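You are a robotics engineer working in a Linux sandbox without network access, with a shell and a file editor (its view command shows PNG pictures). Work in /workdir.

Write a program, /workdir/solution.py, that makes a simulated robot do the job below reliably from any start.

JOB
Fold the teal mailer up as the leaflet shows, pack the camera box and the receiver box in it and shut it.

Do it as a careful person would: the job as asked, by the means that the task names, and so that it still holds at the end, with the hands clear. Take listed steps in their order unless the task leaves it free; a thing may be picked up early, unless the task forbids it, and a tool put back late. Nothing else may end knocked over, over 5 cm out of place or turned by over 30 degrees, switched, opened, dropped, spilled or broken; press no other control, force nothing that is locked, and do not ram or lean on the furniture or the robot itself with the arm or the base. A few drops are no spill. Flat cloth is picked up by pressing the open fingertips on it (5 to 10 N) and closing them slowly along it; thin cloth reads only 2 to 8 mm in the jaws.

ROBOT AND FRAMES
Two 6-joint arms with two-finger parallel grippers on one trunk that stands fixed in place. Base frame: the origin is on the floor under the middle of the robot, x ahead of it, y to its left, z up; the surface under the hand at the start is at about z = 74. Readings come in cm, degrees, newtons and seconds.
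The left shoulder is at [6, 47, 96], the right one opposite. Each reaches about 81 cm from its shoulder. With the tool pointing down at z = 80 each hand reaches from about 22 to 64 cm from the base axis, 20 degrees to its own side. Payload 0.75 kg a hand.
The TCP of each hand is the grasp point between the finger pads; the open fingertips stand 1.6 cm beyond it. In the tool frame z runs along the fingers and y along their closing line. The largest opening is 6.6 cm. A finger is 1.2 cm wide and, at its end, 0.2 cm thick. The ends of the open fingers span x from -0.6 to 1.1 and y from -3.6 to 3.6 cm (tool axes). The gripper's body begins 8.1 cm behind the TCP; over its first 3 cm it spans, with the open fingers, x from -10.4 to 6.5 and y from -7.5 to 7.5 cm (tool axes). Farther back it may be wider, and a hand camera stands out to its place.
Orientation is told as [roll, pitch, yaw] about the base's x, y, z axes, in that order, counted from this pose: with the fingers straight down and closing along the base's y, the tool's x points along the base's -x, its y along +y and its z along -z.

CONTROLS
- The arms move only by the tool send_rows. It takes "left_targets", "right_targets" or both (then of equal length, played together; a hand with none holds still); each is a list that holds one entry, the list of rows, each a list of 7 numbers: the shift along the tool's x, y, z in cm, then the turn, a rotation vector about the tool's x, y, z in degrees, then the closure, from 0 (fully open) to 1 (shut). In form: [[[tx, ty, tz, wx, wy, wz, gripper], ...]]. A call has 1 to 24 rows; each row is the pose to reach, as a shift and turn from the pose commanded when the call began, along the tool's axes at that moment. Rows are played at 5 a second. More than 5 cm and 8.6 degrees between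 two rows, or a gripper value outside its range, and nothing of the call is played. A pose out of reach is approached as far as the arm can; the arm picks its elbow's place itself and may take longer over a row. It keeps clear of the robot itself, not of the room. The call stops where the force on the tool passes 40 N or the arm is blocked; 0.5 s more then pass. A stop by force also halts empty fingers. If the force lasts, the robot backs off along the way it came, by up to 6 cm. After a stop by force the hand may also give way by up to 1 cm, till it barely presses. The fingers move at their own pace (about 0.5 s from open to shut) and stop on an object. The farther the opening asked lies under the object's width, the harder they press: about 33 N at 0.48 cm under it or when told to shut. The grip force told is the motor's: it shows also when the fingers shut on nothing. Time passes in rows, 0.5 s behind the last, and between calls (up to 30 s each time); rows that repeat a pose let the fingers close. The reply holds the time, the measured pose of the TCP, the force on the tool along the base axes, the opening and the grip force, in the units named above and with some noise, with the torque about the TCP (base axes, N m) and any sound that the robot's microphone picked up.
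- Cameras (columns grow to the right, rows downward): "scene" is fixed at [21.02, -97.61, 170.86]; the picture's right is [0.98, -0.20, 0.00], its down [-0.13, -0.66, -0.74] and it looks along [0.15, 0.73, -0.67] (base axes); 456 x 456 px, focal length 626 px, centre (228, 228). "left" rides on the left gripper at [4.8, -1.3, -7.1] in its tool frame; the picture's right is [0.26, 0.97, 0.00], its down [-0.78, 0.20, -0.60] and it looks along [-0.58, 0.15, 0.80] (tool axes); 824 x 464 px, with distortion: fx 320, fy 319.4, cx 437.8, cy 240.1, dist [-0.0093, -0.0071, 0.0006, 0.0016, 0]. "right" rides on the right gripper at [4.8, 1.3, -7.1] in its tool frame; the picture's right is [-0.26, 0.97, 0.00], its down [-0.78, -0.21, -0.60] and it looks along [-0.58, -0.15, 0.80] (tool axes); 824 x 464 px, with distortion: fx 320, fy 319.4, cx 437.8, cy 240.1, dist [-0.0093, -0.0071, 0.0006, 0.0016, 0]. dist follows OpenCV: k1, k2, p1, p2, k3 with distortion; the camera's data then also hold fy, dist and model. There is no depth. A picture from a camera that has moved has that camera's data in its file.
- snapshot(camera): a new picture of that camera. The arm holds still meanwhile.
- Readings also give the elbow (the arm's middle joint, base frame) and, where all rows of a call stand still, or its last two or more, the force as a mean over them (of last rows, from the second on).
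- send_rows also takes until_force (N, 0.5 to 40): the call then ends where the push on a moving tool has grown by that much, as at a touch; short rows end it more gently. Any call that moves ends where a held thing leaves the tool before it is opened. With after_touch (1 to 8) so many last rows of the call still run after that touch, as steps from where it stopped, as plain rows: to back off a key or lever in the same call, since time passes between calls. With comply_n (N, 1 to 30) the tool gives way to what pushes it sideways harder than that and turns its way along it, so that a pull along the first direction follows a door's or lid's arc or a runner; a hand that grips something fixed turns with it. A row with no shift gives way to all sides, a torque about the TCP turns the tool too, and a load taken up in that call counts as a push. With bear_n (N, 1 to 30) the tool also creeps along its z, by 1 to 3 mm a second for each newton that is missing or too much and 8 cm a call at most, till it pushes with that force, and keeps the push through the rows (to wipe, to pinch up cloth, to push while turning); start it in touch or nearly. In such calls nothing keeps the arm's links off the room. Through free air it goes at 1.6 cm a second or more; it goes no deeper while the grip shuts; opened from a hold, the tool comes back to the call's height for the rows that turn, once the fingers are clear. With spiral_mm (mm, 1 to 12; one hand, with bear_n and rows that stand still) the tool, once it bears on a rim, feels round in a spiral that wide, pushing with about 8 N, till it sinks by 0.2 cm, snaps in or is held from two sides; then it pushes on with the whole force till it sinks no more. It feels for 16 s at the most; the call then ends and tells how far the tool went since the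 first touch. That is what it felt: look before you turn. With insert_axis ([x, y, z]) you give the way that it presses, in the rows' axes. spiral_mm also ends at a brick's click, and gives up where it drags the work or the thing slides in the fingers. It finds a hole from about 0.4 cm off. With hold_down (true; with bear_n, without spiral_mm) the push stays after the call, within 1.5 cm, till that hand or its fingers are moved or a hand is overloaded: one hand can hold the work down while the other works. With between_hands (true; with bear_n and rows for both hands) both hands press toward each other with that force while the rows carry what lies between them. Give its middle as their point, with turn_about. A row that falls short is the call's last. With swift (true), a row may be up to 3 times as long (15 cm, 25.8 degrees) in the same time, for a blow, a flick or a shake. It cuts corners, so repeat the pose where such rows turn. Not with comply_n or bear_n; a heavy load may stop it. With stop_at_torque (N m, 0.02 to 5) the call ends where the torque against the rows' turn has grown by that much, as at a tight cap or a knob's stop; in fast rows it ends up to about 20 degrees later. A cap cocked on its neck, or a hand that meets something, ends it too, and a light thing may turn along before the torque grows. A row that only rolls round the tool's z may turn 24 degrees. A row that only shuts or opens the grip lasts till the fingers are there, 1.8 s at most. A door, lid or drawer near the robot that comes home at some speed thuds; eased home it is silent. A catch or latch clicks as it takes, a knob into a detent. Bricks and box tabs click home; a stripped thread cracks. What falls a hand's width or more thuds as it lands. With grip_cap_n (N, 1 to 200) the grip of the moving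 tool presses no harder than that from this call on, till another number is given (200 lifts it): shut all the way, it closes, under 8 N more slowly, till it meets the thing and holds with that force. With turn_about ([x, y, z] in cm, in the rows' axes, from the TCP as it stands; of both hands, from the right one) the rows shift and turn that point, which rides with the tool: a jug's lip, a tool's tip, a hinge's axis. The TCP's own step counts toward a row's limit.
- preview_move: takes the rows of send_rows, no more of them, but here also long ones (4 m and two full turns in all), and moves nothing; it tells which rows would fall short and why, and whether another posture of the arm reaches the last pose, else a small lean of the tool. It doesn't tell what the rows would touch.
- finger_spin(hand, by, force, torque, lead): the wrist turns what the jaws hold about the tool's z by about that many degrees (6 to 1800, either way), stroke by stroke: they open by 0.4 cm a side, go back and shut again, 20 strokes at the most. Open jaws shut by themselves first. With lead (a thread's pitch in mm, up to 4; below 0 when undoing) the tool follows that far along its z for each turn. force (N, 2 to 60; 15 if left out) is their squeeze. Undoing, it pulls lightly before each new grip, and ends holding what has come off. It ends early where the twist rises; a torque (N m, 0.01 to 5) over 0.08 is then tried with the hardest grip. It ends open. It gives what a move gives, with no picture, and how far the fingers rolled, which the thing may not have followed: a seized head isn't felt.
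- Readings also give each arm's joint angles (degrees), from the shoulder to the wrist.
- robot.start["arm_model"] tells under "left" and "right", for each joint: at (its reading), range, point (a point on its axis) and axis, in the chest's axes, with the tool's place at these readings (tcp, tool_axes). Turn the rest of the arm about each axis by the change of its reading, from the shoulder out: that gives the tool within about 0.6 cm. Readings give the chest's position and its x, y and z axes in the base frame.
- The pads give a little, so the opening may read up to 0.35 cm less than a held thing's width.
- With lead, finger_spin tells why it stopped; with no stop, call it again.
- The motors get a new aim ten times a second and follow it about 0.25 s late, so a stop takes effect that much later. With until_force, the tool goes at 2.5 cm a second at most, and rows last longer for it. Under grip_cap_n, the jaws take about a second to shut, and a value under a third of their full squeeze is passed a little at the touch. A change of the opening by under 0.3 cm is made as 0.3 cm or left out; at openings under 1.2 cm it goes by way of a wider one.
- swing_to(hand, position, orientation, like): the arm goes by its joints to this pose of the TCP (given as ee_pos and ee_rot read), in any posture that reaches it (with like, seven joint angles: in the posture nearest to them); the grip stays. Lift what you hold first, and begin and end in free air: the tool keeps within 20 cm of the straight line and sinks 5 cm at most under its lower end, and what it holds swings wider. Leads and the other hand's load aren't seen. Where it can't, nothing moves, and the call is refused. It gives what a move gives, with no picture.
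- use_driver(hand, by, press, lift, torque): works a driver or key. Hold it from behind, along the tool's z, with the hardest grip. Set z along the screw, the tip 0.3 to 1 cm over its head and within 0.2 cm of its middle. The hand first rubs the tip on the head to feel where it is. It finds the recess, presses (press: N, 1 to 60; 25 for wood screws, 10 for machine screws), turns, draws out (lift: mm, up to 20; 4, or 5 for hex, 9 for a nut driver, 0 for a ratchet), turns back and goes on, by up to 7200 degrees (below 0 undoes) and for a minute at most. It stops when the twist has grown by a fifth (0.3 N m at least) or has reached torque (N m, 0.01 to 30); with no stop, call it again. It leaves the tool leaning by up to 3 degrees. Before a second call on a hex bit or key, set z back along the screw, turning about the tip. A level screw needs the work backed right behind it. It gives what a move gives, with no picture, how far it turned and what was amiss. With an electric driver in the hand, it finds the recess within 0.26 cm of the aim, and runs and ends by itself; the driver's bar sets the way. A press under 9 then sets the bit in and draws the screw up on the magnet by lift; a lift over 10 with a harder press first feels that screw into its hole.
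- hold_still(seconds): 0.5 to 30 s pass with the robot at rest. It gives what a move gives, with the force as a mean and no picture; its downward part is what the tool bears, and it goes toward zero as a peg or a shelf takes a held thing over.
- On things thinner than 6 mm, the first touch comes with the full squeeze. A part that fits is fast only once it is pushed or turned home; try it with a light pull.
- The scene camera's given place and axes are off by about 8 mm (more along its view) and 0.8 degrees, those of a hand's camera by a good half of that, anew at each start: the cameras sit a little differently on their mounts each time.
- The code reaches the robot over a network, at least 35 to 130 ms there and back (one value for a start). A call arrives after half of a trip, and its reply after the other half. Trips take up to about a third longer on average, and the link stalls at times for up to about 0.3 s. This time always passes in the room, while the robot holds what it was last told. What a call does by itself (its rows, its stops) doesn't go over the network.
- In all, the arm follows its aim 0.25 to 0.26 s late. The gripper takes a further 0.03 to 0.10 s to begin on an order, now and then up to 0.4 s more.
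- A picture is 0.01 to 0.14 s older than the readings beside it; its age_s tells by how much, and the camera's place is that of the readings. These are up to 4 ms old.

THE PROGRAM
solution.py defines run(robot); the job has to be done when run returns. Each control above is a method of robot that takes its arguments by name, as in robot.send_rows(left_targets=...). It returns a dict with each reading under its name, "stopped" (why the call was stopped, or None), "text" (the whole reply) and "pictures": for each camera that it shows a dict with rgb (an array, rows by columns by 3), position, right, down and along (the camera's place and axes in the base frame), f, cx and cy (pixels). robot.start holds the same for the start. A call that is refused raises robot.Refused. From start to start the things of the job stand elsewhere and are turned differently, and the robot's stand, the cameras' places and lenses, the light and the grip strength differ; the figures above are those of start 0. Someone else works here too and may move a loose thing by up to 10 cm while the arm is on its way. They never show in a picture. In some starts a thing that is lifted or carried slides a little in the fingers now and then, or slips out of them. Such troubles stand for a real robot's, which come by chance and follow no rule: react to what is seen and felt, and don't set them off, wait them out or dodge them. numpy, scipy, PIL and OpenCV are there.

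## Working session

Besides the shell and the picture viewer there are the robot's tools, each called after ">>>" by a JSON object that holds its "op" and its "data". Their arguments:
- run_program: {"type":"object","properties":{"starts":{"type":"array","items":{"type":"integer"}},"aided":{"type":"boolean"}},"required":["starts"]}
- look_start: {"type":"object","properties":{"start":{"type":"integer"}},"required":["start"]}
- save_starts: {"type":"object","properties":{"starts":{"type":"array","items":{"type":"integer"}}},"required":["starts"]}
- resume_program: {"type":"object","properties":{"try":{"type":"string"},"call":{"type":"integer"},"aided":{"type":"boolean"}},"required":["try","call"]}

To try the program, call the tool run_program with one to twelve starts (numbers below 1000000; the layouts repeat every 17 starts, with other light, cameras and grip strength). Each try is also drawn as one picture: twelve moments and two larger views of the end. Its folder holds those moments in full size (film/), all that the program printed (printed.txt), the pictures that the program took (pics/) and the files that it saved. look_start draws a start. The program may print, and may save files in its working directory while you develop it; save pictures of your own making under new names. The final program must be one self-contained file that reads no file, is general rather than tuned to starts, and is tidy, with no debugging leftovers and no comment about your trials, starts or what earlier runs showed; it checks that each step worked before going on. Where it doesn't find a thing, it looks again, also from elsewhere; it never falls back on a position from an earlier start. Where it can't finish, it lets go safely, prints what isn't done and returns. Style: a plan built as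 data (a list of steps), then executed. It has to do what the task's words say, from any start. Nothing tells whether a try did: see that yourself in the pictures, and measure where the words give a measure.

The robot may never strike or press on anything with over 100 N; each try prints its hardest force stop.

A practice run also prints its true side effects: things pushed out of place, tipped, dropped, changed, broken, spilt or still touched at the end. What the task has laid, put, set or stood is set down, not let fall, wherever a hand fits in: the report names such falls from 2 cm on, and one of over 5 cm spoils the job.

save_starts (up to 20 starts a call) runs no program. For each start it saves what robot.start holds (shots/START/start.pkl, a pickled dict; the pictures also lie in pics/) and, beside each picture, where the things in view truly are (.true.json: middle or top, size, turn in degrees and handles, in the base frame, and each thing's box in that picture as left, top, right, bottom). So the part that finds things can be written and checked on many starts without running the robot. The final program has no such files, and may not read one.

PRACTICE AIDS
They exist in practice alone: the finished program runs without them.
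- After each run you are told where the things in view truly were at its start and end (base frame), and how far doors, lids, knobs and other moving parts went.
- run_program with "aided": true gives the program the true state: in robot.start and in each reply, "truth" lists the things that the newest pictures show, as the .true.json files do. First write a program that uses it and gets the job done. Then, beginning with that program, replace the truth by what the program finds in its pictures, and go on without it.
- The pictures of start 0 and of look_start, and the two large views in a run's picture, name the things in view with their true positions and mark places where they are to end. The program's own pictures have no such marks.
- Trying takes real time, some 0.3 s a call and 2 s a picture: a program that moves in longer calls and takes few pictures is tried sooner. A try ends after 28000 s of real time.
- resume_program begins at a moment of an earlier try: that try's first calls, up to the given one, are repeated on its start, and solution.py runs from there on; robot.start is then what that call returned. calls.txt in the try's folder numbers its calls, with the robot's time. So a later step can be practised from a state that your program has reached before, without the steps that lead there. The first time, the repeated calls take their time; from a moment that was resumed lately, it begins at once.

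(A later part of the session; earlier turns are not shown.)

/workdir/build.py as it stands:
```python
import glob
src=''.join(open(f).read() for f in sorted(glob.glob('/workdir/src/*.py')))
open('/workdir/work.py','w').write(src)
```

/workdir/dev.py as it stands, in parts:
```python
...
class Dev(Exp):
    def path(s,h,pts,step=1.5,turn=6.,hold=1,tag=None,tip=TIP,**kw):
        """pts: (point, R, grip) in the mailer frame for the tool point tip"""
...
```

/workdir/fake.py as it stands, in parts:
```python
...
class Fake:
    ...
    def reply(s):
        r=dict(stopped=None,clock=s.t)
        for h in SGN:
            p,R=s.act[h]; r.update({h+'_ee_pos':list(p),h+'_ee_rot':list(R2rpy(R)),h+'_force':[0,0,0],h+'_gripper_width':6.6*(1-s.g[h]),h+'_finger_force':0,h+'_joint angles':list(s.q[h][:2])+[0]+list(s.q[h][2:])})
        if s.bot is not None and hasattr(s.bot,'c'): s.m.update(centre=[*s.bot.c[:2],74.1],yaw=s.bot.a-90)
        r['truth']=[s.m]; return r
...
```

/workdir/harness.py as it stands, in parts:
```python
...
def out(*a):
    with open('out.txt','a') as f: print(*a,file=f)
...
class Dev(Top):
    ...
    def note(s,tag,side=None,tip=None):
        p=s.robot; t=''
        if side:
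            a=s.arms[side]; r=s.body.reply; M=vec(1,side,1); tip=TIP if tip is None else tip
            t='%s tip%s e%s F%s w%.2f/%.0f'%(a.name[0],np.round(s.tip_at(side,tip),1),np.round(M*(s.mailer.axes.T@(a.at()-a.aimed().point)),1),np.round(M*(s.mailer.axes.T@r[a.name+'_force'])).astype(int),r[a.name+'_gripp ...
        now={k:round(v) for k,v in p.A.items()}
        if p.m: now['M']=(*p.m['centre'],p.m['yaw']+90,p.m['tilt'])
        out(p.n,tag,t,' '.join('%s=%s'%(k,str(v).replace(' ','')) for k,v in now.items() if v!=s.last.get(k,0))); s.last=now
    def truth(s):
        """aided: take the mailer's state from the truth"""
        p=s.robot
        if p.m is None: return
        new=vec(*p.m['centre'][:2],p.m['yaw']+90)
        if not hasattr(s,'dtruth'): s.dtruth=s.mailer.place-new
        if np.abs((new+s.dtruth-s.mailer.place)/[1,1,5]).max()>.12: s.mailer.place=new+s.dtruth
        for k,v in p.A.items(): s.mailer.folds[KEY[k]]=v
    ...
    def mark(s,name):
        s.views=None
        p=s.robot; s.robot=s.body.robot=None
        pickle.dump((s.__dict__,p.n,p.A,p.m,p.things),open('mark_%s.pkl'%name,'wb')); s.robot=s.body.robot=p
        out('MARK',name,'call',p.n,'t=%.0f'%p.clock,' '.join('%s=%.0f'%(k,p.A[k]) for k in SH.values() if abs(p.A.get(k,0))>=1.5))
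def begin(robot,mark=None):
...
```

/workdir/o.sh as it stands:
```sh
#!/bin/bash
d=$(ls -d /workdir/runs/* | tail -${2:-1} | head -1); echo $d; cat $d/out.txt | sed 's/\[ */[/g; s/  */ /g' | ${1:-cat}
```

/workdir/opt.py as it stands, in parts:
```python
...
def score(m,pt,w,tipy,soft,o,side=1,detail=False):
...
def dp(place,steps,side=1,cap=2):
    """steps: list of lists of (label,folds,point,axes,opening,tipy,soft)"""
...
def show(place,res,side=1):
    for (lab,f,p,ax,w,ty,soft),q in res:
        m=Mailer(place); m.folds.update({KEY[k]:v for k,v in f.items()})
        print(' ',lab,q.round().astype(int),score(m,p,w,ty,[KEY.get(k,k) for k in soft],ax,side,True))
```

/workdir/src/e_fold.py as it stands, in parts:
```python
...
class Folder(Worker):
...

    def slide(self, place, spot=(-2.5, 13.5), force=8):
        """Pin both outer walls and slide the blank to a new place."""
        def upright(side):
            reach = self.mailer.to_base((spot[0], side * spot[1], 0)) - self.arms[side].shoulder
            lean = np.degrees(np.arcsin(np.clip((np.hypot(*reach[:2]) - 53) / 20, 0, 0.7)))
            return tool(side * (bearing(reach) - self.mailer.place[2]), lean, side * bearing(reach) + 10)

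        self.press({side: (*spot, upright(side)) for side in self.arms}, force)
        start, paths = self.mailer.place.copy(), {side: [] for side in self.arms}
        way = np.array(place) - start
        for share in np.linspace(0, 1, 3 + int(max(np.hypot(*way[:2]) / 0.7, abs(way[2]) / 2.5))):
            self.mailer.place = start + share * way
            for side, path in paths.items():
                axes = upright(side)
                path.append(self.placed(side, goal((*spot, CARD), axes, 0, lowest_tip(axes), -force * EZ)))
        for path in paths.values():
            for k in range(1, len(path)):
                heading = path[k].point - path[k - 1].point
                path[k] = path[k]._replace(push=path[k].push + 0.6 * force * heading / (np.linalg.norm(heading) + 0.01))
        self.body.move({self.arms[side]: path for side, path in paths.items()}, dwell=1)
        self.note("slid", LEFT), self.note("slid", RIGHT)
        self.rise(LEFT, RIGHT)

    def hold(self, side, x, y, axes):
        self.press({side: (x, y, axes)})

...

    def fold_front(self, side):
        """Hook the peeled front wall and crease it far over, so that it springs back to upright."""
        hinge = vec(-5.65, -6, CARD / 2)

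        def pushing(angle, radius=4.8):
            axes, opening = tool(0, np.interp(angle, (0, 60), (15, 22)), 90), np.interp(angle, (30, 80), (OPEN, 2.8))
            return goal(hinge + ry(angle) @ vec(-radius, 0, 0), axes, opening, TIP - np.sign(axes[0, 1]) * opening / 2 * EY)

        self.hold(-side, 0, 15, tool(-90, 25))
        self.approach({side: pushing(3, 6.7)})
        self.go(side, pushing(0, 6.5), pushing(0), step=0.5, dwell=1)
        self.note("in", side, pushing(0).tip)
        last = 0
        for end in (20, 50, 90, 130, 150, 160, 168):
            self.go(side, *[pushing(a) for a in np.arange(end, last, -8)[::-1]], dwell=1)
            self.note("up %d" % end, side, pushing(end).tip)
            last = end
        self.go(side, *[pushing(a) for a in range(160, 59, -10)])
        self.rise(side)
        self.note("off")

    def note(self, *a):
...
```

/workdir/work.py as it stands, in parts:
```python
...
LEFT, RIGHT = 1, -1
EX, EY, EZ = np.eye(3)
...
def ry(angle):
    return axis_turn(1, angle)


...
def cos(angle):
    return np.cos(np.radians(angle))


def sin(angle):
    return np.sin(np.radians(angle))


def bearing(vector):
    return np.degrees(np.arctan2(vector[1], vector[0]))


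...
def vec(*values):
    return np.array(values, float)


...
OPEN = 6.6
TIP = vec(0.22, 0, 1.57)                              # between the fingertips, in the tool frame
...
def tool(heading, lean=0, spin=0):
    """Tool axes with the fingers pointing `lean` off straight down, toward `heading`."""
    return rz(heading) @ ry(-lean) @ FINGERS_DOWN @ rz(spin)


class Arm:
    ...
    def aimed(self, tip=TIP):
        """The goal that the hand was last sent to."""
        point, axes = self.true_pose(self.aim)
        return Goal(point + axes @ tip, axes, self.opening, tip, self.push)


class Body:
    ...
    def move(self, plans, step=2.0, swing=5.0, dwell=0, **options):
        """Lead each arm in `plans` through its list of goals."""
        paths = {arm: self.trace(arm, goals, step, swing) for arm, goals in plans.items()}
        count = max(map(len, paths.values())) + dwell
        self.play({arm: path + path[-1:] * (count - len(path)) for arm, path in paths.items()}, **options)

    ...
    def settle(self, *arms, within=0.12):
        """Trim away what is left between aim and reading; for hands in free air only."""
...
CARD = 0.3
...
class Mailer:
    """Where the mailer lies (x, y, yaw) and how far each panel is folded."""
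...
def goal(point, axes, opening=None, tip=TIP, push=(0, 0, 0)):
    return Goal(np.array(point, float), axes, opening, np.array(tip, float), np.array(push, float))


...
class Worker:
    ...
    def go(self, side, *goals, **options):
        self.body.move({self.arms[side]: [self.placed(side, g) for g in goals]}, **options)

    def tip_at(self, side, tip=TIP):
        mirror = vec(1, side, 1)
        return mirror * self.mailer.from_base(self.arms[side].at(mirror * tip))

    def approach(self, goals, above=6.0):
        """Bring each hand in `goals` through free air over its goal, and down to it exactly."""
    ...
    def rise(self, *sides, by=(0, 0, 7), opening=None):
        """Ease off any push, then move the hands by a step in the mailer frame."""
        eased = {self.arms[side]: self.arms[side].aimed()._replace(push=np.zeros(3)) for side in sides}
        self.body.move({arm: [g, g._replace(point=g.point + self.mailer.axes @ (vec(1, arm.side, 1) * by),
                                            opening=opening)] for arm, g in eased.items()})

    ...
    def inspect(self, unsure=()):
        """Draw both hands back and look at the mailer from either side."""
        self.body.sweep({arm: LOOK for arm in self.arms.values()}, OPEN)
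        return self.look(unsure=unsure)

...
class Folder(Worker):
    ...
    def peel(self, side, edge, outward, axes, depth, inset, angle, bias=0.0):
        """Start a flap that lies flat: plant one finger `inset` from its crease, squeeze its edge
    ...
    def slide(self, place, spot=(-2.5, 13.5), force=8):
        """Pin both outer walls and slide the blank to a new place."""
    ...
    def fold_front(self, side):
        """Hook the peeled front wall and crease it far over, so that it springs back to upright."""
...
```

```bash
cd /workdir
cat > solution.py <<'E'
import sys; sys.path.insert(0,'/workdir')
from harness import *
@guarded
def run(robot):
    j=begin(robot,'040_start6:B2')
    j.slide((37.5,0,0)); j.inspect(); j.mark('far')
    for side in (LEFT,RIGHT,LEFT):
        ok=j.peel(side,(-11.9,4.5),(-1,0),tool(-90,0),6.25,0.12,32); j.note('peeled')
        j.inspect({'front':range(0,30,5)})
        if ok: break
    j.mark('Fp'); assert j.mailer.folds['front']>7
    j.fold_front(LEFT); j.rise(RIGHT)
    j.inspect({'front':range(50,110,5)}); j.mark('F')
E
python3 sim.py
```

```text
['slide:770', 'run:6'] {'l mount-Lw': 0.6, 'r mount-Rw': -0.1, 'r mount-Lid': 1.2} [ 56  30 107  -2  42  45] [ 57  30 107   1  41  48]
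['slide:770', 'run:6'] {'l mount-Lw': 0.3, 'r mount-Lid': 1.0, 'r mount-Rw': -0.1} [ 56  32 107  -2  40  45] [ 57  31 107   1  39  48]
['slide:782', 'run:6'] {'l mount-Lw': 0.2, 'r mount-Rw': 0.2} [50 37 96 -2 46 39] [48 37 97  1 45 40]
['slide:784', 'run:6'] {'l mount-Lw': 0.2, 'r mount-Rw': 0.2} [50 29 95 -2 55 39] [48 28 95  1 54 40]
['fold_front:835', 'run:12'] {'hands': 3.3} [ 74  51  55 -18  69 -12]
['fold_front:835', 'run:12'] {'hands': 2.9, 'l plate': 0.9} [ 74  56  56 -19  63 -10]
['fold_front:836', 'run:12'] {'l plate': 1.2, 'hands': 2.1} [ 72  58  53 -18  63 -12]
['fold_front:840', 'run:12'] {'hands': 2.0} [ 72  56  54 -21  64 -11]
['fold_front:840', 'run:12'] {'hands': 1.6} [ 73  54  55 -24  65  -9]
['fold_front:840', 'run:12'] {'hands': 1.4} [ 71  55  52 -25  66 -11]
['fold_front:840', 'run:12'] {'hands': 1.1} [ 68  59  46 -25  66 -15]
['fold_front:840', 'run:12'] {'hands': 0.3, 'l far': 58.1} [ 67  62  43 -24  66 -16]
['fold_front:840', 'run:12'] {'l far': 58.2, 'hands': 0.3} [ 67  63  42 -24  66 -16]
['fold_front:840', 'run:12'] {'l far': 58.3, 'hands': 0.7} [ 67  64  42 -24  65 -16]
['fold_front:843', 'run:12'] {'l far': 58.2, 'hands': 0.3} [ 73  54  55 -26  65  -9]
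['fold_front:844', 'run:12'] {'hands': 1.5} [ 73  49  51 -24  73 -13]
['rise:673', 'run:12'] {'hands': 1.5} [ 36  23 109  36  36 -78]
['inspect:698', 'run:13'] {'hands': 1.5} [ 48 -10 105   0  68   0] [ 48 -10 105   0  68   0]
calls 33 rows 218
```

```bash
cd /workdir; cat >> opt.py <<'E'
def static(place,pt,states,w=0,side=1,H=range(-120,31,15),L=range(0,31,10),S=range(-180,180,15),soft=('floor',),n=6):
    ms=[]
    for f in states:
        m=Mailer(place); m.folds.update({KEY[k]:v for k,v in f.items()}); ms.append(m)
    r=sorted(((min(score(m,vec(*pt),w,0,soft,o,side) for m in ms),o) for o in itertools.product(H,L,S)),reverse=True)
    print(pt,[(round(float(s),1),o) for s,o in r[:n]])
E
cat > t6.py <<'E'
from opt import *
for pt in ((2.7,8,.3),(1,8,.3),(3,4,.3)):
    static((37.5,0,0),pt,[dict(B=80,F=f) for f in ((70,90,110,130,150) if pt[0]>2 else (70,90,110))],side=-1,S=range(-180,180,30))
E
python3 t6.py
```

```text
(2.7, 8, 0.3) [(0.3, (-30, 20, 150)), (0.2, (-60, 30, 120)), (0.2, (-75, 30, 120)), (0.0, (30, 20, -150)), (0.0, (-90, 30, 120)), (-0.0, (-30, 20, 120))]
(1, 8, 0.3) [(1.3, (0, 10, -180)), (1.2, (-60, 20, 120)), (1.0, (30, 10, -150)), (1.0, (-30, 10, 150)), (0.8, (-15, 10, 150)), (0.8, (15, 10, -180))]
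(3, 4, 0.3) [(0.5, (30, 20, -150)), (0.5, (-30, 20, 150)), (0.5, (0, 20, -180)), (0.2, (15, 20, -180)), (0.2, (-15, 20, -180)), (0.1, (30, 20, -180))]
```

```bash
cd /workdir; python3 - <<'E'
s=open('src/e_fold.py').read()
s=s.replace("def slide(self, place, spot=(-2.5, 13.5), force=8):","def slide(self, place, spot=(-2.5, 13.5), force=8, twist=10):").replace("side * bearing(reach) + 10)","side * bearing(reach) + twist)")
s=s.replace("np.interp(angle, (0, 60), (15, 22)), 90)","np.interp(angle, (0, 60), (15, 22)), -80)").replace("vec(-5.65, -6, CARD / 2)","vec(-5.65, -4.5, CARD / 2)").replace("self.hold(-side, 0, 15, tool(-90, 25))","self.hold(-side, 1, 15.1, tool(-90, 28))")
open('src/e_fold.py','w').write(s)
E
python3 build.py; sed -i 's/j.slide((37.5,0,0))/j.slide((37.5,0,0),twist=70)/' solution.py; python3 sim.py
```

```text
['fold_front:835', 'run:12'] {'l plate': 0.7} [ 73  53  64 -19  59 161]
['fold_front:836', 'run:12'] {'l plate': 0.9} [ 71  54  61 -19  59 158]
['fold_front:840', 'run:12'] {'hands': 3.2} [ 72  52  62 -21  60 160]
['fold_front:840', 'run:12'] {'hands': 2.9} [ 72  50  63 -25  61 162]
['fold_front:840', 'run:12'] {'hands': 2.7} [ 70  50  61 -26  61 160]
['fold_front:840', 'run:12'] {'hands': 2.8} [ 68  54  56 -25  61 157]
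['fold_front:840', 'run:12'] {'hands': 2.2} [ 67  56  54 -25  61 156]
['fold_front:840', 'run:12'] {'hands': 2.2} [ 66  58  53 -25  60 156]
['fold_front:840', 'run:12'] {'hands': 2.5} [ 66  58  53 -25  60 156]
['fold_front:843', 'run:12'] {'hands': 2.2} [ 72  50  63 -26  61 162]
['fold_front:844', 'run:12'] {'hands': 2.9} [ 72  44  60 -25  69 158]
['rise:673', 'run:12'] {'hands': 2.9} [ 34  24 109  41  36 -85]
['inspect:698', 'run:13'] {'hands': 2.7} [ 48 -10 105   0  68   0] [ 48 -10 105   0  68   0]
calls 33 rows 234
```

>>> {"op": "resume_program", "data": {"try": "040_start6", "call": 99, "aided": true}}

```text
start 6: the program ran to its end; ended at 205 s after 26 calls; force stops 0; side effects: parcel is still touched; picture: runs/041_start6/film.png
truly, at the start (base frame, cm): teal mailer middle [33.6, 1.6, 74.1], turned -104.0 degrees; camera box middle [30.4, 32.8, 75.0], turned 107.0 degrees; teal mailer inside top [34.0, 1.5, 74.3], turned -104.0 degrees; receiver box middle [32.2, -37.0, 74.9], turned 0.0 degrees; teal mailer right wall top middle [29.7, -13.9, 74.1], turned to 0.0 degrees (shut 90.0, open 0.0); teal mailer right outer wall middle [30.5, -10.5, 74.1], turned to -0.0 degrees (shut 90.0, open 0.0); teal mailer right inner wall middle [28.8, -17.2, 74.1], turned to 0.0 degrees (shut 90.0, open 0.0); teal mailer right back ear middle [39.2, -11.7, 74.1], turned to 0.0 degrees (shut 90.0, open 0.0); teal mailer right front ear middle [22.4, -7.4, 74.1], turned to -0.0 degrees (shut 90.0, open 0.0); teal mailer left outer wall middle [36.7, 13.7, 74.1], turned to -0.0 degrees (shut 90.0, open 0.0); teal mailer left front ear middle [28.0, 14.9, 74.1], turned to -0.0 degrees (shut 90.0, open 0.0); teal mailer left wall top middle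 [37.5, 17.1, 74.1], turned to 0.0 degrees (shut 90.0, open 0.0); teal mailer right lid wing middle [48.0, -12.9, 74.1], turned to 0.0 degrees (shut 90.0, open 0.0); teal mailer back wall middle [42.1, -0.6, 74.1], turned to -0.0 degrees (shut 90.0, open 0.0); teal mailer left inner wall middle [38.4, 20.4, 74.1], turned to 0.0 degrees (shut 90.0, open 0.0); teal mailer front wall middle [25.1, 3.8, 74.1], turned to 0.0 degrees (shut 90.0, open 0.0)
truly, at the end (base frame, cm): teal mailer middle [38.3, 23.2, 107.1], turned -46.0 degrees; camera box middle [30.4, 32.8, 75.0], turned 107.0 degrees; teal mailer inside top [38.4, 23.4, 107.5], turned -46.0 degrees; receiver box middle [32.2, -37.0, 74.9], turned 0.0 degrees; teal mailer front wall middle [34.0, 17.1, 102.6], turned to 10.8 degrees (shut 90.0, open 0.0); teal mailer left front ear middle [26.3, 25.0, 99.4], turned to 1.1 degrees (shut 90.0, open 0.0); teal mailer left outer wall middle [29.9, 31.7, 103.6], turned to 0.1 degrees (shut 90.0, open 0.0); teal mailer left wall top middle [27.6, 34.1, 102.6], turned to 0.9 degrees (shut 90.0, open 0.0); teal mailer back wall middle [39.5, 26.9, 113.2], turned to 73.9 degrees (shut 90.0, open 0.0); teal mailer left back ear middle [32.4, 35.3, 110.1], turned to -19.1 degrees (shut 90.0, open 0.0); teal mailer right front ear middle [41.8, 9.3, 105.9], turned to 0.1 degrees (shut 90.0, open 0.0); teal mailer left inner wall middle [25.2, 36.4, 101.7], turned to 0.9 degrees (shut 90.0, open 0.0); teal mailer lid middle [35.7, 26.4, 120.9], turned to 0.5 degrees (shut 90.0, open 0.0); teal mailer right outer wall middle [46.7, 14.6, 110.7], turned to -0.3 degrees (shut 90.0, open 0.0); teal mailer right back ear middle [47.4, 19.1, 116.4], turned to -3.5 degrees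 (shut 90.0, open 0.0); teal mailer right wall top middle [49.0, 12.2, 111.7], turned to 0.5 degrees (shut 90.0, open 0.0)
truly, parts that move: teal mailer right wall top turns from 90 (shut) to 0 (open) degrees: 0 at the start, 0 to 0.5 on the way, 0.5 at the end; teal mailer right outer wall turns from 90 (shut) to 0 (open) degrees: -0 at the start, -0.3 to 0.3 on the way, -0.3 at the end; teal mailer right inner wall turns from 90 (shut) to 0 (open) degrees: 0 at the start, 0 to 0 on the way, 0 at the end; teal mailer right back ear turns from 90 (shut) to 0 (open) degrees: 0 at the start, -16.1 to 0.3 on the way, -3.5 at the end; teal mailer right front ear turns from 90 (shut) to 0 (open) degrees: -0 at the start, -0 to 0.3 on the way, 0.1 at the end; teal mailer left outer wall turns from 90 (shut) to 0 (open) degrees: -0 at the start, -0.1 to 4.4 on the way, 0.1 at the end; teal mailer left front ear turns from 90 (shut) to 0 (open) degrees: -0 at the start, -0 to 3 on the way, 1.1 at the end; teal mailer left wall top turns from 90 (shut) to 0 (open) degrees: 0 at the start, 0 to 2.5 on the way, 0.9 at the end
```

```bash
cd /workdir; ./o.sh
```

```text
/workdir/runs/041_start6
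104 slid l tip[-2.7 13.3 0.4] e[-0.2 -0.2 0.1] F[-10 4 17] w0.00/22 LBe=-18 M=(37.7,0.1,74.1,0.0,0)
104 slid r tip[-2.7 13.7 0.2] e[-0.2 0.2 -0.1] F[-8 3 11] w0.00/22 
109 look [37.2 -0. 0.1] d [-0.6 -0. 0.1] n 377 B=72/77 Lid=1/1 LBe=-19/-18 0.2s
MARK far call 109 t=0 LBe=-18 RBe=-4 B=77
115 level -2.6 l tip[-5.8 4.6 0.5] e[-0.1 0.1 0.2] F[-1 7 34] w6.58/0 B=73 M=(37.8,0.0,74.2,0.0,0)
116 squeezed l tip[-12.3 4.6 0.4] e[-0.5 0.1 0.1] F[-7 12 33] w5.92/11 F=2 LBe=-19 Lid=0 M=(37.4,0.0,74.2,1.0,0)
117 rolled 10.7 l tip[-6.2 4.5 0.5] e[-0.5 0.1 0.1] F[-8 12 31] w5.92/12 F=12
118 rolled 21.3 l tip[-6.2 4.5 0.5] e[-0.5 0.1 0.2] F[-10 11 31] w5.92/11 F=23 M=(37.5,0.0,74.2,1.0,0)
119 rolled 32.0 l tip[-6.2 4.5 0.6] e[-0.4 0.1 0.2] F[-9 10 30] w5.92/11 F=33
121 peeled F=11 M=(38.1,0.3,80.5,2.0,3)
125 look [40.1 29.6 0. ] d [1.8 6.4 -44. ] n 2 F=28/11 B=72/74 Lid=1/0 LBe=-19/-19 0.6s
MARK Fp call 125 t=0 LBe=-19 RBe=-4 F=11 B=74
EXC Trouble("a pose is out of the right arm's reach") [('run', 12), ('fold_front', 834), ('hold', 787), ('press', 729), ('approach', 665), ('solve', 150), ('invert', 157)]
```

```bash
cd /workdir
cat > t6.py <<'E'
from opt import *
h=vec(5.65,0,.15); MX=np.diag([-1.,1,1]); MY=np.diag([1.,-1,1])
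for x0,g,fl in ((38,30,-90),(38,30,90),(38,40,-90)):
    place=(x0,0,0)
    steps=[[((th,e),dict(B=77,F=th,LFe=e),MX@(h+ry(-th)@(vec(3,9,0)+rx(e)@vec(0,2.2,0))),MX@ry(-th)@rx(e)@rz(-g)@tool(-90,90,fl)@MY,.3,0,['LFe']) for e in range(-74 if th<130 else -62,71,6)] for th in (0,25,50,70,90,105,120,135,150,165)]
    print(x0,g,fl); show(place,dp(place,steps))
E
python3 t6.py
```

```text
38 30 -90
cost 55.7
  (0, 70) [ 68  27 124 -93  21 -19] -4.382189788190734
  (25, 70) [  55   26  114   12   23 -126] {}
  (50, 58) [  41   32  106   46   44 -152] {}
  (70, 34) [  33   36  112   74   52 -160] {}
  (90, 4) [  32   37  124  106   53 -158] {'table': 1.1, 'Li': 1.5}
  (105, -20) [  39   32  131  130   44 -148] {'table': 1.6}
  (120, -26) [  37   31  127  114   39 -119] {}
  (135, -32) [ 36  32 120  94  38 -86] {}
  (150, -38) [ 34  35 112  74  43 -55] {'Lw': 1.5}
  (165, -38) [ 31  42 101  66  57 -39] {'table': 0.7, 'Lw': -0.1, 'Li': 1.1}
38 30 90
cost 43.4
  (0, 70) [ 68  27 124 -92  20 160] -1.123639535766273
  (25, 70) [ 54  26 113  12  24  53] {}
  (50, 58) [ 41  32 106  46  45  28] {}
  (70, 40) [ 33  38 106  66  55  25] {'table': 1.7}
  (90, 4) [ 32  37 124 106  53  21] -2.5121897881907387
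  (105, -32) [ 47  30 135 154  39  24] {'table': 0.4}
  (120, -32) [ 41  29 129 123  33  59] {}
  (135, -32) [ 36  32 121  95  38  93] {}
  (150, -38) [ 34  35 113  75  43 125] {}
  (165, -44) [ 33  40 102  61  54 149] {'table': 1.9, 'LBe': 1.8, 'Lw': 1.8}
38 40 -90
cost 64.8
  (0, 70) [ 74  30 125 -99  33  -7] -4.901050825153536
  (25, 70) [ 60  25 117 -21  18 -90] {'q4': 1.5, 'plate': 0.6}
  (50, 70) [  48   31  101   24   44 -135] {}
  (70, 52) [  38   36  100   47   54 -141] {}
  (90, 28) [  32   39  105   66   57 -136] {}
  (105, 4) [  31   37  114   82   51 -123] {}
  (120, -20) [ 35  32 118  86  40 -97] {}
  (135, -44) [ 40  30 113  60  33 -43] {'Lw': 1.8}
  (150, -44) [ 35  37 102  54  50 -31] {'Lid': 1.6, 'Lw': 0.2}
  (165, -50) [ 34  45  89  48  65 -14] {'Lw': -0.1}
```

```bash
cd /workdir; python3 - <<'E'
s=open('src/e_fold.py').read()
s=s.replace('''    def fold_front(self, side):''','''    def rock(self, side, start, end):
        """Push the lid from one slope to another: the floor tips up with it."""
        hinge = vec(5.65, 0, CARD / 2)
        return [goal(hinge + ry(-angle) @ vec(12, 3, 0.7), tool(-50, 50), 0) for angle in np.linspace(start, end, 8)]

    def fold_front(self, side):''')
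s=s.replace('''        self.hold(-side, 1, 15.1, tool(-90, 28))
        self.approach({side: pushing(3, 6.7)})
        self.go(side, pushing(0, 6.5), pushing(0), step=0.5, dwell=1)
        self.note("in", side, pushing(0).tip)
''','''        back = self.mailer.folds["back"]
        rocking = self.rock(-side, back + 10, back - 32)
        self.approach({-side: rocking[0]})
        self.approach({side: pushing(3, 7.5)})
        self.mailer.folds["back"] = back - 32
        self.go(-side, *rocking, dwell=2)
        self.note("rocked", -side)
        self.go(side, pushing(3), step=0.5, dwell=1)
        self.go(-side, *rocking[::-1])
        self.mailer.folds["back"] = back
        self.rise(-side, by=(-1, 12, 2))
        self.note("in", side, pushing(0).tip)
        self.hold(-side, 1, 15.1, tool(-90, 28))
''').replace("(20, 50, 90, 130, 150, 160, 168)","(20, 50, 90, 130, 140, 150, 160, 168)")
open('src/e_fold.py','w').write(s)
E
python3 build.py
cat > solution.py <<'E'
import sys; sys.path.insert(0,'/workdir')
from harness import *
@guarded
def run(robot):
    j=begin(robot,'041_start6:far')
    j.fold_front(LEFT); j.rise(RIGHT)
    j.inspect({'front':range(50,110,5)}); j.mark('F')
E
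python3 sim.py
```

```text
['fold_front:841', 'run:6'] {'r q4': 6.4} [ 49  21 101   8   6  -6]
['fold_front:841', 'run:6'] {'r q4': 0.1, 'r jump': 115.4} [  49   27  104  147    0 -146]
['fold_front:842', 'run:6'] {'hands': 0.7} [ 74  46  63 -19  65 160]
['fold_front:842', 'run:6'] {'hands': 1.5, 'l plate': -0.2} [ 74  52  65 -20  59 162]
['fold_front:844', 'run:6'] {'r q4': 0.1, 'hands': 3.4, 'r jump': 37.8} [ 41  40  89  80   5 -83]
['fold_front:846', 'run:6'] {'l plate': 0.1} [ 71  54  61 -19  60 159]
['fold_front:847', 'run:6'] {'r q4': 0.1, 'hands': 1.9, 'r jump': 37.8} [  49   27  104  147    0 -146]
['fold_front:849', 'run:6'] {'r q4': 0.1, 'hands': 1.9} [  36   12  124  121   11 -128]
['fold_front:851', 'run:6'] {'hands': 3.9} [ 34  33 110  53  28 -98]
['fold_front:854', 'run:6'] {'hands': 3.2} [ 72  52  62 -21  60 160]
['fold_front:854', 'run:6'] {'hands': 2.9} [ 72  50  63 -25  61 162]
['fold_front:854', 'run:6'] {'hands': 2.7} [ 71  50  61 -26  61 160]
['fold_front:854', 'run:6'] {'hands': 2.8} [ 68  54  56 -25  62 157]
['fold_front:854', 'run:6'] {'hands': 2.4} [ 67  55  55 -25  61 156]
['fold_front:854', 'run:6'] {'hands': 2.2} [ 67  56  54 -25  61 156]
['fold_front:854', 'run:6'] {'hands': 2.2} [ 66  57  54 -25  60 156]
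['fold_front:854', 'run:6'] {'hands': 2.5} [ 66  58  53 -26  60 156]
['fold_front:857', 'run:6'] {'hands': 2.2} [ 73  50  63 -26  61 163]
['fold_front:858', 'run:6'] {'hands': 2.9} [ 73  44  60 -25  69 159]
['rise:673', 'run:6'] {'hands': 2.9} [ 34  23 109  41  35 -85]
['inspect:698', 'run:7'] {'hands': 2.7} [ 48 -10 105   0  68   0] [ 48 -10 105   0  68   0]
calls 23 rows 164
```

```bash
cd /workdir; cat > t6.py <<'E'
from opt import *
h=vec(5.65,0,.15)
for r,y in ((10,6),(12,6)):
    place=(38.5,0,0); O=list(itertools.product(range(-100,1,15),range(20,81,12),range(-90,91,45)))
    steps=[[((th,o),dict(B=min(th,77)),h+ry(-th)@vec(r,y,.7),tool(*o),0,0,[]) for o in O] for th in (87,70,45)]
    print(r,y); show(place,dp(place,steps,side=-1),-1)
E
python3 t6.py
```

```text
10 6
cost 0.0
  (87, (-10, 56, 90)) [ 62  34 100 -87  41  31] {}
  (70, (-10, 56, 90)) [ 59  37  96 -87  39  29] {}
  (45, (-10, 56, 90)) [ 55  42  90 -89  36  27] {}
12 6
cost 0.1
  (87, (-10, 56, 90)) [ 62  32 100 -84  41  27] {}
  (70, (-10, 56, 90)) [ 58  35  95 -84  38  24] {}
  (45, (-10, 56, 90)) [ 53  42  88 -86  35  22] {}
```

```bash
cd /workdir; sed -i 's/range(-100,1,15)/range(-95,-64,10)/; s/range(20,81,12)/range(50,91,10)/' t6.py; python3 t6.py
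```

```text
10 6
cost 0.1
  (87, (-75, 50, -90)) [ 36  31 103  84  29 -20] {}
  (70, (-65, 50, -90)) [ 37  32 101  90  21 -18] {}
  (45, (-65, 50, -90)) [ 34  39  93  84  23 -14] {}
12 6
cost 0.1
  (87, (-75, 50, -90)) [ 36  28 103  79  29 -14] {}
  (70, (-65, 50, -90)) [37 31 99 81 22 -9] {}
  (45, (-65, 50, -90)) [33 39 89 76 24 -6] {}
```

```bash
cd /workdir; sed -i 's/vec(12, 3, 0.7), tool(-50, 50), 0)/vec(11, 6, 0.7), tool(-73, 52, -90), 0)/; s/np.interp(angle, (0, 60), (15, 22)), -80)/np.interp(angle, (0, 60), (10, 22)), -80)/' src/e_fold.py; python3 build.py; python3 sim.py | grep -v "{'hands': [23]"
```

```text
['fold_front:842', 'run:6'] {'l plate': 0.3} [ 72  53  62 -14  60 157]
['fold_front:844', 'run:6'] {'r leaflet': 58.8} [ 31  41  89  83  30 -17]
['fold_front:846', 'run:6'] {'l plate': 0.8} [ 70  55  58 -14  62 154]
['fold_front:847', 'run:6'] {'r leaflet': 58.8} [ 36  29 105  92  26 -24]
['fold_front:851', 'run:6'] {'hands': 4.0} [ 34  33 110  53  28 -98]
calls 23 rows 178
```

>>> {"op": "resume_program", "data": {"try": "041_start6", "call": 109, "aided": true}}

```text
start 6: the program ran to its end; ended at 194 s after 4 calls; force stops 0; side effects: none; picture: runs/042_start6/film.png
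truly, at the start (base frame, cm): teal mailer middle [33.6, 1.6, 74.1], turned -104.0 degrees; camera box middle [30.4, 32.8, 75.0], turned 107.0 degrees; teal mailer inside top [34.0, 1.5, 74.3], turned -104.0 degrees; receiver box middle [32.2, -37.0, 74.9], turned 0.0 degrees; teal mailer right wall top middle [29.7, -13.9, 74.1], turned to 0.0 degrees (shut 90.0, open 0.0); teal mailer right outer wall middle [30.5, -10.5, 74.1], turned to -0.0 degrees (shut 90.0, open 0.0); teal mailer right inner wall middle [28.8, -17.2, 74.1], turned to 0.0 degrees (shut 90.0, open 0.0); teal mailer right back ear middle [39.2, -11.7, 74.1], turned to 0.0 degrees (shut 90.0, open 0.0); teal mailer right front ear middle [22.4, -7.4, 74.1], turned to -0.0 degrees (shut 90.0, open 0.0); teal mailer left outer wall middle [36.7, 13.7, 74.1], turned to -0.0 degrees (shut 90.0, open 0.0); teal mailer left front ear middle [28.0, 14.9, 74.1], turned to -0.0 degrees (shut 90.0, open 0.0); teal mailer left wall top middle [37.5, 17.1, 74.1], turned to 0.0 degrees (shut 90.0, open 0.0); teal mailer right lid wing middle [48.0, -12.9, 74.1], turned to 0.0 degrees (shut 90.0, open 0.0); teal mailer back wall middle [42.1, -0.6, 74.1], turned to -0.0 degrees (shut 90.0, open 0.0); teal mailer left inner wall middle [38.4, 20.4, 74.1], turned to 0.0 degrees (shut 90.0, open 0.0); teal mailer front wall middle [25.1, 3.8, 74.1], turned to 0.0 degrees (shut 90.0, open 0.0)
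truly, at the end (base frame, cm): teal mailer middle [37.8, 0.0, 74.2], turned -90.0 degrees; camera box middle [30.4, 32.8, 75.0], turned 107.0 degrees; teal mailer inside top [38.2, 0.1, 74.3], turned -90.0 degrees; receiver box middle [32.2, -37.0, 74.9], turned 0.0 degrees; teal mailer right lid wing middle [46.9, -10.4, 85.5], turned to 0.3 degrees (shut 90.0, open 0.0); teal mailer front wall middle [29.0, 0.0, 74.2], turned to 0.3 degrees (shut 90.0, open 0.0); teal mailer right front ear middle [29.1, -11.5, 74.2], turned to 0.0 degrees (shut 90.0, open 0.0); teal mailer lid middle [46.9, 0.1, 85.4], turned to 0.6 degrees (shut 90.0, open 0.0); teal mailer right back ear middle [44.5, -11.4, 77.0], turned to -3.5 degrees (shut 90.0, open 0.0); teal mailer back wall middle [44.4, 0.1, 77.2], turned to 72.7 degrees (shut 90.0, open 0.0); teal mailer tuck flap middle [49.3, 0.1, 93.3], turned to -0.0 degrees (shut 90.0, open 0.0); teal mailer right outer wall middle [37.8, -12.5, 74.1], turned to -0.0 degrees (shut 90.0, open 0.0); teal mailer right wall top middle [37.8, -15.9, 74.2], turned to 0.5 degrees (shut 90.0, open 0.0); teal mailer left front ear middle [29.1, 11.5, 74.2], turned to 1.1 degrees (shut 90.0, open 0.0); teal mailer right inner wall middle [37.8, -19.4, 74.2], turned to 0.0 degrees (shut 90.0, open 0.0); teal mailer left lid wing middle [46.8, 10.6, 85.5], turned to 1.4 degrees (shut 90.0, open 0.0)
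truly, parts that move: teal mailer right wall top turns from 90 (shut) to 0 (open) degrees: 0 at the start, 0 to 0.5 on the way, 0.5 at the end; teal mailer right outer wall turns from 90 (shut) to 0 (open) degrees: -0 at the start, -0.1 to 0.2 on the way, -0 at the end; teal mailer right inner wall turns from 90 (shut) to 0 (open) degrees: 0 at the start, 0 to 0 on the way, 0 at the end; teal mailer right back ear turns from 90 (shut) to 0 (open) degrees: 0 at the start, -3.5 to 0 on the way, -3.5 at the end; teal mailer right front ear turns from 90 (shut) to 0 (open) degrees: -0 at the start, -0 to -0 on the way, 0 at the end; teal mailer left outer wall turns from 90 (shut) to 0 (open) degrees: -0 at the start, -0.1 to 0.4 on the way, -0 at the end; teal mailer left front ear turns from 90 (shut) to 0 (open) degrees: -0 at the start, -0 to 1.3 on the way, 1.1 at the end; teal mailer left wall top turns from 90 (shut) to 0 (open) degrees: 0 at the start, 0 to 1.1 on the way, 0.9 at the end
```

```bash
cd /workdir; ./o.sh
```

```text
/workdir/runs/042_start6
 NOTE 113 left hand out of reach, approached as far as the arm can : row 3 (row 3: the arm would meet the robot's body; short by 0.5 cm and 0.0 degrees)
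EXC Trouble('a move was cut short: left hand out of reach, approached as far as the arm can') [('run', 6), ('fold_front', 842), ('approach', 667), ('move', 260), ('play', 236)]
```

```bash
cd /workdir; python3 - <<'E'
s=open('src/e_fold.py').read()
s=s.replace("vec(-5.65, -4.5, CARD / 2)","vec(-5.65, 4.5, CARD / 2)").replace("pushing(3, 7.5)","pushing(3, 7.0)")
s=s.replace("self.rise(-side, by=(-1, 12, 2))","self.rise(-side, by=(-5, 6, 2))").replace("self.hold(-side, 1, 15.1, tool(-90, 28))","self.hold(-side, 0.8, 7.5, tool(0, 10, 180))")
s=s.replace("(20, 50, 90, 130, 140, 150, 160, 168)","(20, 50, 90, 110, 130, 140, 150, 160, 168)").replace('''pushing(end).tip)
            last = end
''','''pushing(end).tip)
            last = end
            if end == 110:
                self.rise(-side, by=(0, 1, 8))
                self.rise(-side, by=(0, 14, 2))
''')
open('src/e_fold.py','w').write(s)
E
python3 build.py
cat > solution.py <<'E'
import sys; sys.path.insert(0,'/workdir')
from harness import *
@guarded
def run(robot):
    j=begin(robot,'040_start6:B2')
    j.slide((38.8,0,0),twist=70); j.inspect(); j.mark('far')
    j.fold_front(LEFT)
    j.inspect({'front':range(50,110,5)}); j.mark('F')
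E
python3 sim.py
```

```text
['fold_front:844', 'run:7'] {'r leaflet': 59.9} [ 31  42  86  79  31 -14]
['fold_front:847', 'run:7'] {'r leaflet': 59.9} [ 36  30 104  90  27 -22]
['fold_front:851', 'run:7'] {'hands': 2.6} [  52   37   79   -8   56 -122]
['fold_front:851', 'run:7'] {'hands': 1.1} [  52   43   81   -9   48 -120]
['fold_front:851', 'run:7'] {'hands': 1.0} [  52   45   81   -9   47 -120]
['fold_front:854', 'run:7'] {'hands': 0.9} [ 65  39  88 -20  47 156]
['fold_front:854', 'run:7'] {'hands': 1.3} [ 67  36  90 -27  47 162]
['fold_front:854', 'run:7'] {'hands': 2.3} [ 65  36  89 -30  47 162]
['fold_front:854', 'run:7'] {'hands': 2.3} [ 63  38  87 -29  47 160]
['fold_front:858', 'run:7'] {'hands': 1.9} [  52   35   81   -8   56 -122]
['fold_front:859', 'run:7'] {'hands': 2.7} [  39   17  108   -7   45 -134]
calls 31 rows 253
```

```bash
cd /workdir; sed -i 's/vec(-5.65, 4.5, CARD/vec(-5.65, 6.5, CARD/; s/0.8, 7.5, tool(0, 10, 180)/0.8, 7.5, tool(-45, 16, 135)/' src/e_fold.py; python3 build.py; python3 sim.py
```

```text
['fold_front:844', 'run:7'] {'r leaflet': 59.9} [ 31  42  86  79  31 -14]
['fold_front:847', 'run:7'] {'r leaflet': 59.9} [ 36  30 104  90  27 -22]
['fold_front:854', 'run:7'] {'hands': 3.7} [ 62  35  92 -30  44 160]
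['fold_front:858', 'run:7'] {'hands': 2.9} [  49   30   92    0   40 -129]
calls 31 rows 253
```

>>> {"op": "resume_program", "data": {"try": "040_start6", "call": 99, "aided": true}}

```text
start 6: the program ran to its end; ended at 243 s after 42 calls; force stops 0; side effects: none; picture: runs/043_start6/film.png
truly, at the start (base frame, cm): teal mailer middle [33.6, 1.6, 74.1], turned -104.0 degrees; camera box middle [30.4, 32.8, 75.0], turned 107.0 degrees; teal mailer inside top [34.0, 1.5, 74.3], turned -104.0 degrees; receiver box middle [32.2, -37.0, 74.9], turned 0.0 degrees; teal mailer right wall top middle [29.7, -13.9, 74.1], turned to 0.0 degrees (shut 90.0, open 0.0); teal mailer right outer wall middle [30.5, -10.5, 74.1], turned to -0.0 degrees (shut 90.0, open 0.0); teal mailer right inner wall middle [28.8, -17.2, 74.1], turned to 0.0 degrees (shut 90.0, open 0.0); teal mailer right back ear middle [39.2, -11.7, 74.1], turned to 0.0 degrees (shut 90.0, open 0.0); teal mailer right front ear middle [22.4, -7.4, 74.1], turned to -0.0 degrees (shut 90.0, open 0.0); teal mailer left outer wall middle [36.7, 13.7, 74.1], turned to -0.0 degrees (shut 90.0, open 0.0); teal mailer left front ear middle [28.0, 14.9, 74.1], turned to -0.0 degrees (shut 90.0, open 0.0); teal mailer left wall top middle [37.5, 17.1, 74.1], turned to 0.0 degrees (shut 90.0, open 0.0); teal mailer right lid wing middle [48.0, -12.9, 74.1], turned to 0.0 degrees (shut 90.0, open 0.0); teal mailer back wall middle [42.1, -0.6, 74.1], turned to -0.0 degrees (shut 90.0, open 0.0); teal mailer left inner wall middle [38.4, 20.4, 74.1], turned to 0.0 degrees (shut 90.0, open 0.0); teal mailer front wall middle [25.1, 3.8, 74.1], turned to 0.0 degrees (shut 90.0, open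 0.0)
truly, at the end (base frame, cm): teal mailer middle [40.0, 0.0, 74.2], turned -92.0 degrees; camera box middle [30.4, 32.8, 75.0], turned 107.0 degrees; teal mailer inside top [40.4, 0.0, 74.3], turned -92.0 degrees; receiver box middle [32.2, -37.0, 74.9], turned 0.0 degrees; teal mailer right lid wing middle [49.7, -10.9, 85.1], turned to 0.3 degrees (shut 90.0, open 0.0); teal mailer left lid wing middle [50.4, 10.2, 85.2], turned to 1.3 degrees (shut 90.0, open 0.0); teal mailer left front ear middle [31.7, 11.8, 74.3], turned to 1.1 degrees (shut 90.0, open 0.0); teal mailer right inner wall middle [39.4, -19.4, 74.3], turned to 0.0 degrees (shut 90.0, open 0.0); teal mailer right front ear middle [31.0, -11.2, 74.3], turned to 1.3 degrees (shut 90.0, open 0.0); teal mailer right wall top middle [39.5, -16.0, 74.2], turned to 0.5 degrees (shut 90.0, open 0.0); teal mailer left inner wall middle [40.6, 19.4, 74.3], turned to 0.9 degrees (shut 90.0, open 0.0); teal mailer left wall top middle [40.5, 16.0, 74.2], turned to 0.8 degrees (shut 90.0, open 0.0); teal mailer tuck flap middle [53.2, -0.5, 92.8], turned to -0.0 degrees (shut 90.0, open 0.0); teal mailer right outer wall middle [39.6, -12.5, 74.2], turned to 0.7 degrees (shut 90.0, open 0.0); teal mailer left outer wall middle [40.4, 12.5, 74.2], turned to -0.1 degrees (shut 90.0, open 0.0); teal mailer right back ear middle [46.5, -11.7, 76.9], turned to -2.7 degrees (shut 90.0, open 0.0)
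truly, parts that move: teal mailer right wall top turns from 90 (shut) to 0 (open) degrees: 0 at the start, 0 to 0.5 on the way, 0.5 at the end; teal mailer right outer wall turns from 90 (shut) to 0 (open) degrees: -0 at the start, -0.1 to 2.3 on the way, 0.7 at the end; teal mailer right inner wall turns from 90 (shut) to 0 (open) degrees: 0 at the start, 0 to 0 on the way, 0 at the end; teal mailer right back ear turns from 90 (shut) to 0 (open) degrees: 0 at the start, -3.5 to 0 on the way, -2.7 at the end; teal mailer right front ear turns from 90 (shut) to 0 (open) degrees: -0 at the start, -0 to 1.4 on the way, 1.3 at the end; teal mailer left outer wall turns from 90 (shut) to 0 (open) degrees: -0 at the start, -0.1 to 0.4 on the way, -0.1 at the end; teal mailer left front ear turns from 90 (shut) to 0 (open) degrees: -0 at the start, -0 to 1.3 on the way, 1.1 at the end; teal mailer left wall top turns from 90 (shut) to 0 (open) degrees: 0 at the start, 0 to 1.1 on the way, 0.8 at the end
```

```bash
cd /workdir; ./o.sh
```

```text
/workdir/runs/043_start6
104 slid l tip[-2.8 13.4 0.4] e[-0.3 -0.1 0.1] F[-9 4 16] w0.00/22 LBe=-18 M=(39.0,0.1,74.1,0.0,0)
104 slid r tip[-2.7 13.7 0.2] e[-0.2 0.2 -0.1] F[-10 5 16] w0.00/22 
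109 look [38.5 -0. 0.2] d [-0.5 -0.1 0.2] n 400 B=72/77 Lid=1/1 LBe=-18/-18 0.2s
MARK far call 109 t=0 LBe=-18 RBe=-4 B=77
116 rocked r tip[13.5 6. 7.8] e[-0.1 -0. 0.1] F[-7 3 2] w0.00/22 Ro=1 RBe=-3 B=46 Lid=-1 M=(39.4,0.0,74.8,0.0,4)
119 in l tip[-10.6 6.5 0.4] e[-0.2 -0. 0. ] F[-2 4 3] w6.61/0 B=55 LBe=-9 M=(39.8,0.1,74.7,-1.0,5)
125 up 20 l tip[-10.4 6.7 1.6] e[-0.2 0.2 -0.2] F[4 -6 -4] w6.61/0 RFe=1 B=68 F=1 M=(40.0,0.1,74.2,-2.0,0)
126 up 50 l tip[-8.7 6.6 3.8] e[0.1 0.1 -0.1] F[4 -7 -3] w5.11/0 M=(40.1,0.1,74.2,-2.0,0)
127 up 90 l tip[-5.8 6.5 5. ] e[-0.1 -0. -0. ] F[-2 7 1] w2.80/0 LBe=-15
128 up 110 l tip[-4.2 6.6 4.6] e[-0.2 0.1 -0. ] F[-3 5 2] w2.80/0 
131 up 130 l tip[-2.7 6.5 3.9] e[-0.1 -0. 0.1] F[-4 6 3] w2.80/0 M=(40.0,0.0,74.2,-2.0,0)
132 up 140 l tip[-2. 6.5 3.3] e[-0.1 0. 0. ] F[-3 5 2] w2.80/0 
133 up 150 l tip[-1.5 6.4 2.7] e[0. -0.1 0.2] F[-2 4 3] w2.80/0 
134 up 160 l tip[-1.2 6.5 1.8] e[-0.1 -0. -0. ] F[-4 6 3] w2.80/0 
135 up 168 l tip[-1.1 6.4 1.2] e[-0.1 -0.2 0. ] F[-3 6 3] w2.80/0 
137 off 
141 look [39.5 -0.1 -2. ] d [-0.5 -0.1 0. ] n 307 F=22/1 B=69/68 Lid=-1/-1 LBe=-15/-15 0.3s
MARK F call 141 t=0 LBe=-15 RBe=-3 B=68
```

```bash
cd /workdir
cat > solution.py <<'E'
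import sys; sys.path.insert(0,'/workdir')
from harness import *
def lift(j,side,key,edge,depth,lean,press,gap,over,shove,drag=0,first=False):
    axes=tool(-90,lean,-90); pad=TIP+OPEN/2*EY; z0=0.2*sin(lean); hinge=vec(edge[0],edge[1]-depth,z0)
    def g(r,ang=0,up=0,push=(0,0,0)): return goal(hinge+vec(0,r*cos(ang),r*sin(ang)+up),axes,OPEN,pad,push)
    if first: j.approach({side:g(depth+gap+.3,up=1)})
    else: j.go(side,g(depth+gap+.3,up=1),dwell=1); j.body.settle(j.arms[side])
    j.go(side,g(depth+gap),g(depth+gap,push=(0,0,-press)),step=.4,dwell=1); p0=j.tip_at(side,pad)
    if drag:
        h=j.arms[-side]; base=h.aimed(); d=j.mailer.axes@vec(0,side,0)
        j.body.move({h:[base._replace(point=base.point+drag*d,push=base.push+7*d)]},step=.3,dwell=1)
    else: j.go(side,g(depth-over,push=(0,-shove,-press)),step=.25,dwell=1)
    p1=j.tip_at(side,pad); F=j.body.reply[j.arms[side].name+'_force']
    j.go(side,*[g(depth-over-.02*a,a,push=(0,-shove*(1-a/14),-press*max(0,1-a/3))) for a in range(0,14,1)],dwell=1)
    p2=j.tip_at(side,pad); p=j.robot
    out(p.n,key,'lean',lean,'press',press,'drag',drag,'|',np.round(p0[1:]-(edge[1],0),2),np.round(p1-(*edge,0),2),np.round(F),np.round(p2-(*edge,0),1),'ANGLE %.0f'%p.A[key],p.m['centre'][:2],p.m['yaw'])
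    j.go(side,g(depth+2,13),g(depth+2,up=1))
    if drag: j.body.move({h:[base._replace(push=base.push-7*d),base]},step=.4,dwell=1)
    j.truth()
@guarded
def run(robot):
    j=begin(robot,'031_start6:slid'); j.inspect(); j.truth()
    j.hold(RIGHT,0,5,tool(-90,10))
    for key,edge,depth in (('Li',(0,22.43),6.13),('LBe',(8.3,14.15),5.15)):
        for k,(lean,press,drag) in enumerate(((20,4,0),(35,4,0),(48,4,0),(48,2,0),(35,7,0),(35,4,1.3))):
            lift(j,LEFT,key,edge,depth,lean,press,.35,.5,3,drag,k==0)
        j.rise(LEFT)
    j.rise(RIGHT)
E
python3 sim.py 2>&1 | tail -5
```

```text
    ~~~~^^^^^^^^^^^^^^^^^^^^^^^^^^^^^^^^^^^^^^^^^^^^^^^^^^^^^
  File "/workdir/solution.py", line 16, in lift
    out(p.n,key,'lean',lean,'press',press,'drag',drag,'|',np.round(p0[1:]-(edge[1],0),2),np.round(p1-(*edge,0),2),np.round(F),np.round(p2-(*edge,0),1),'ANGLE %.0f'%p.A[key],p.m['centre'][:2],p.m['yaw'])
                                                                                                                                                                             ~~~^^^^^^^^^^
TypeError: 'NoneType' object is not subscriptable
```

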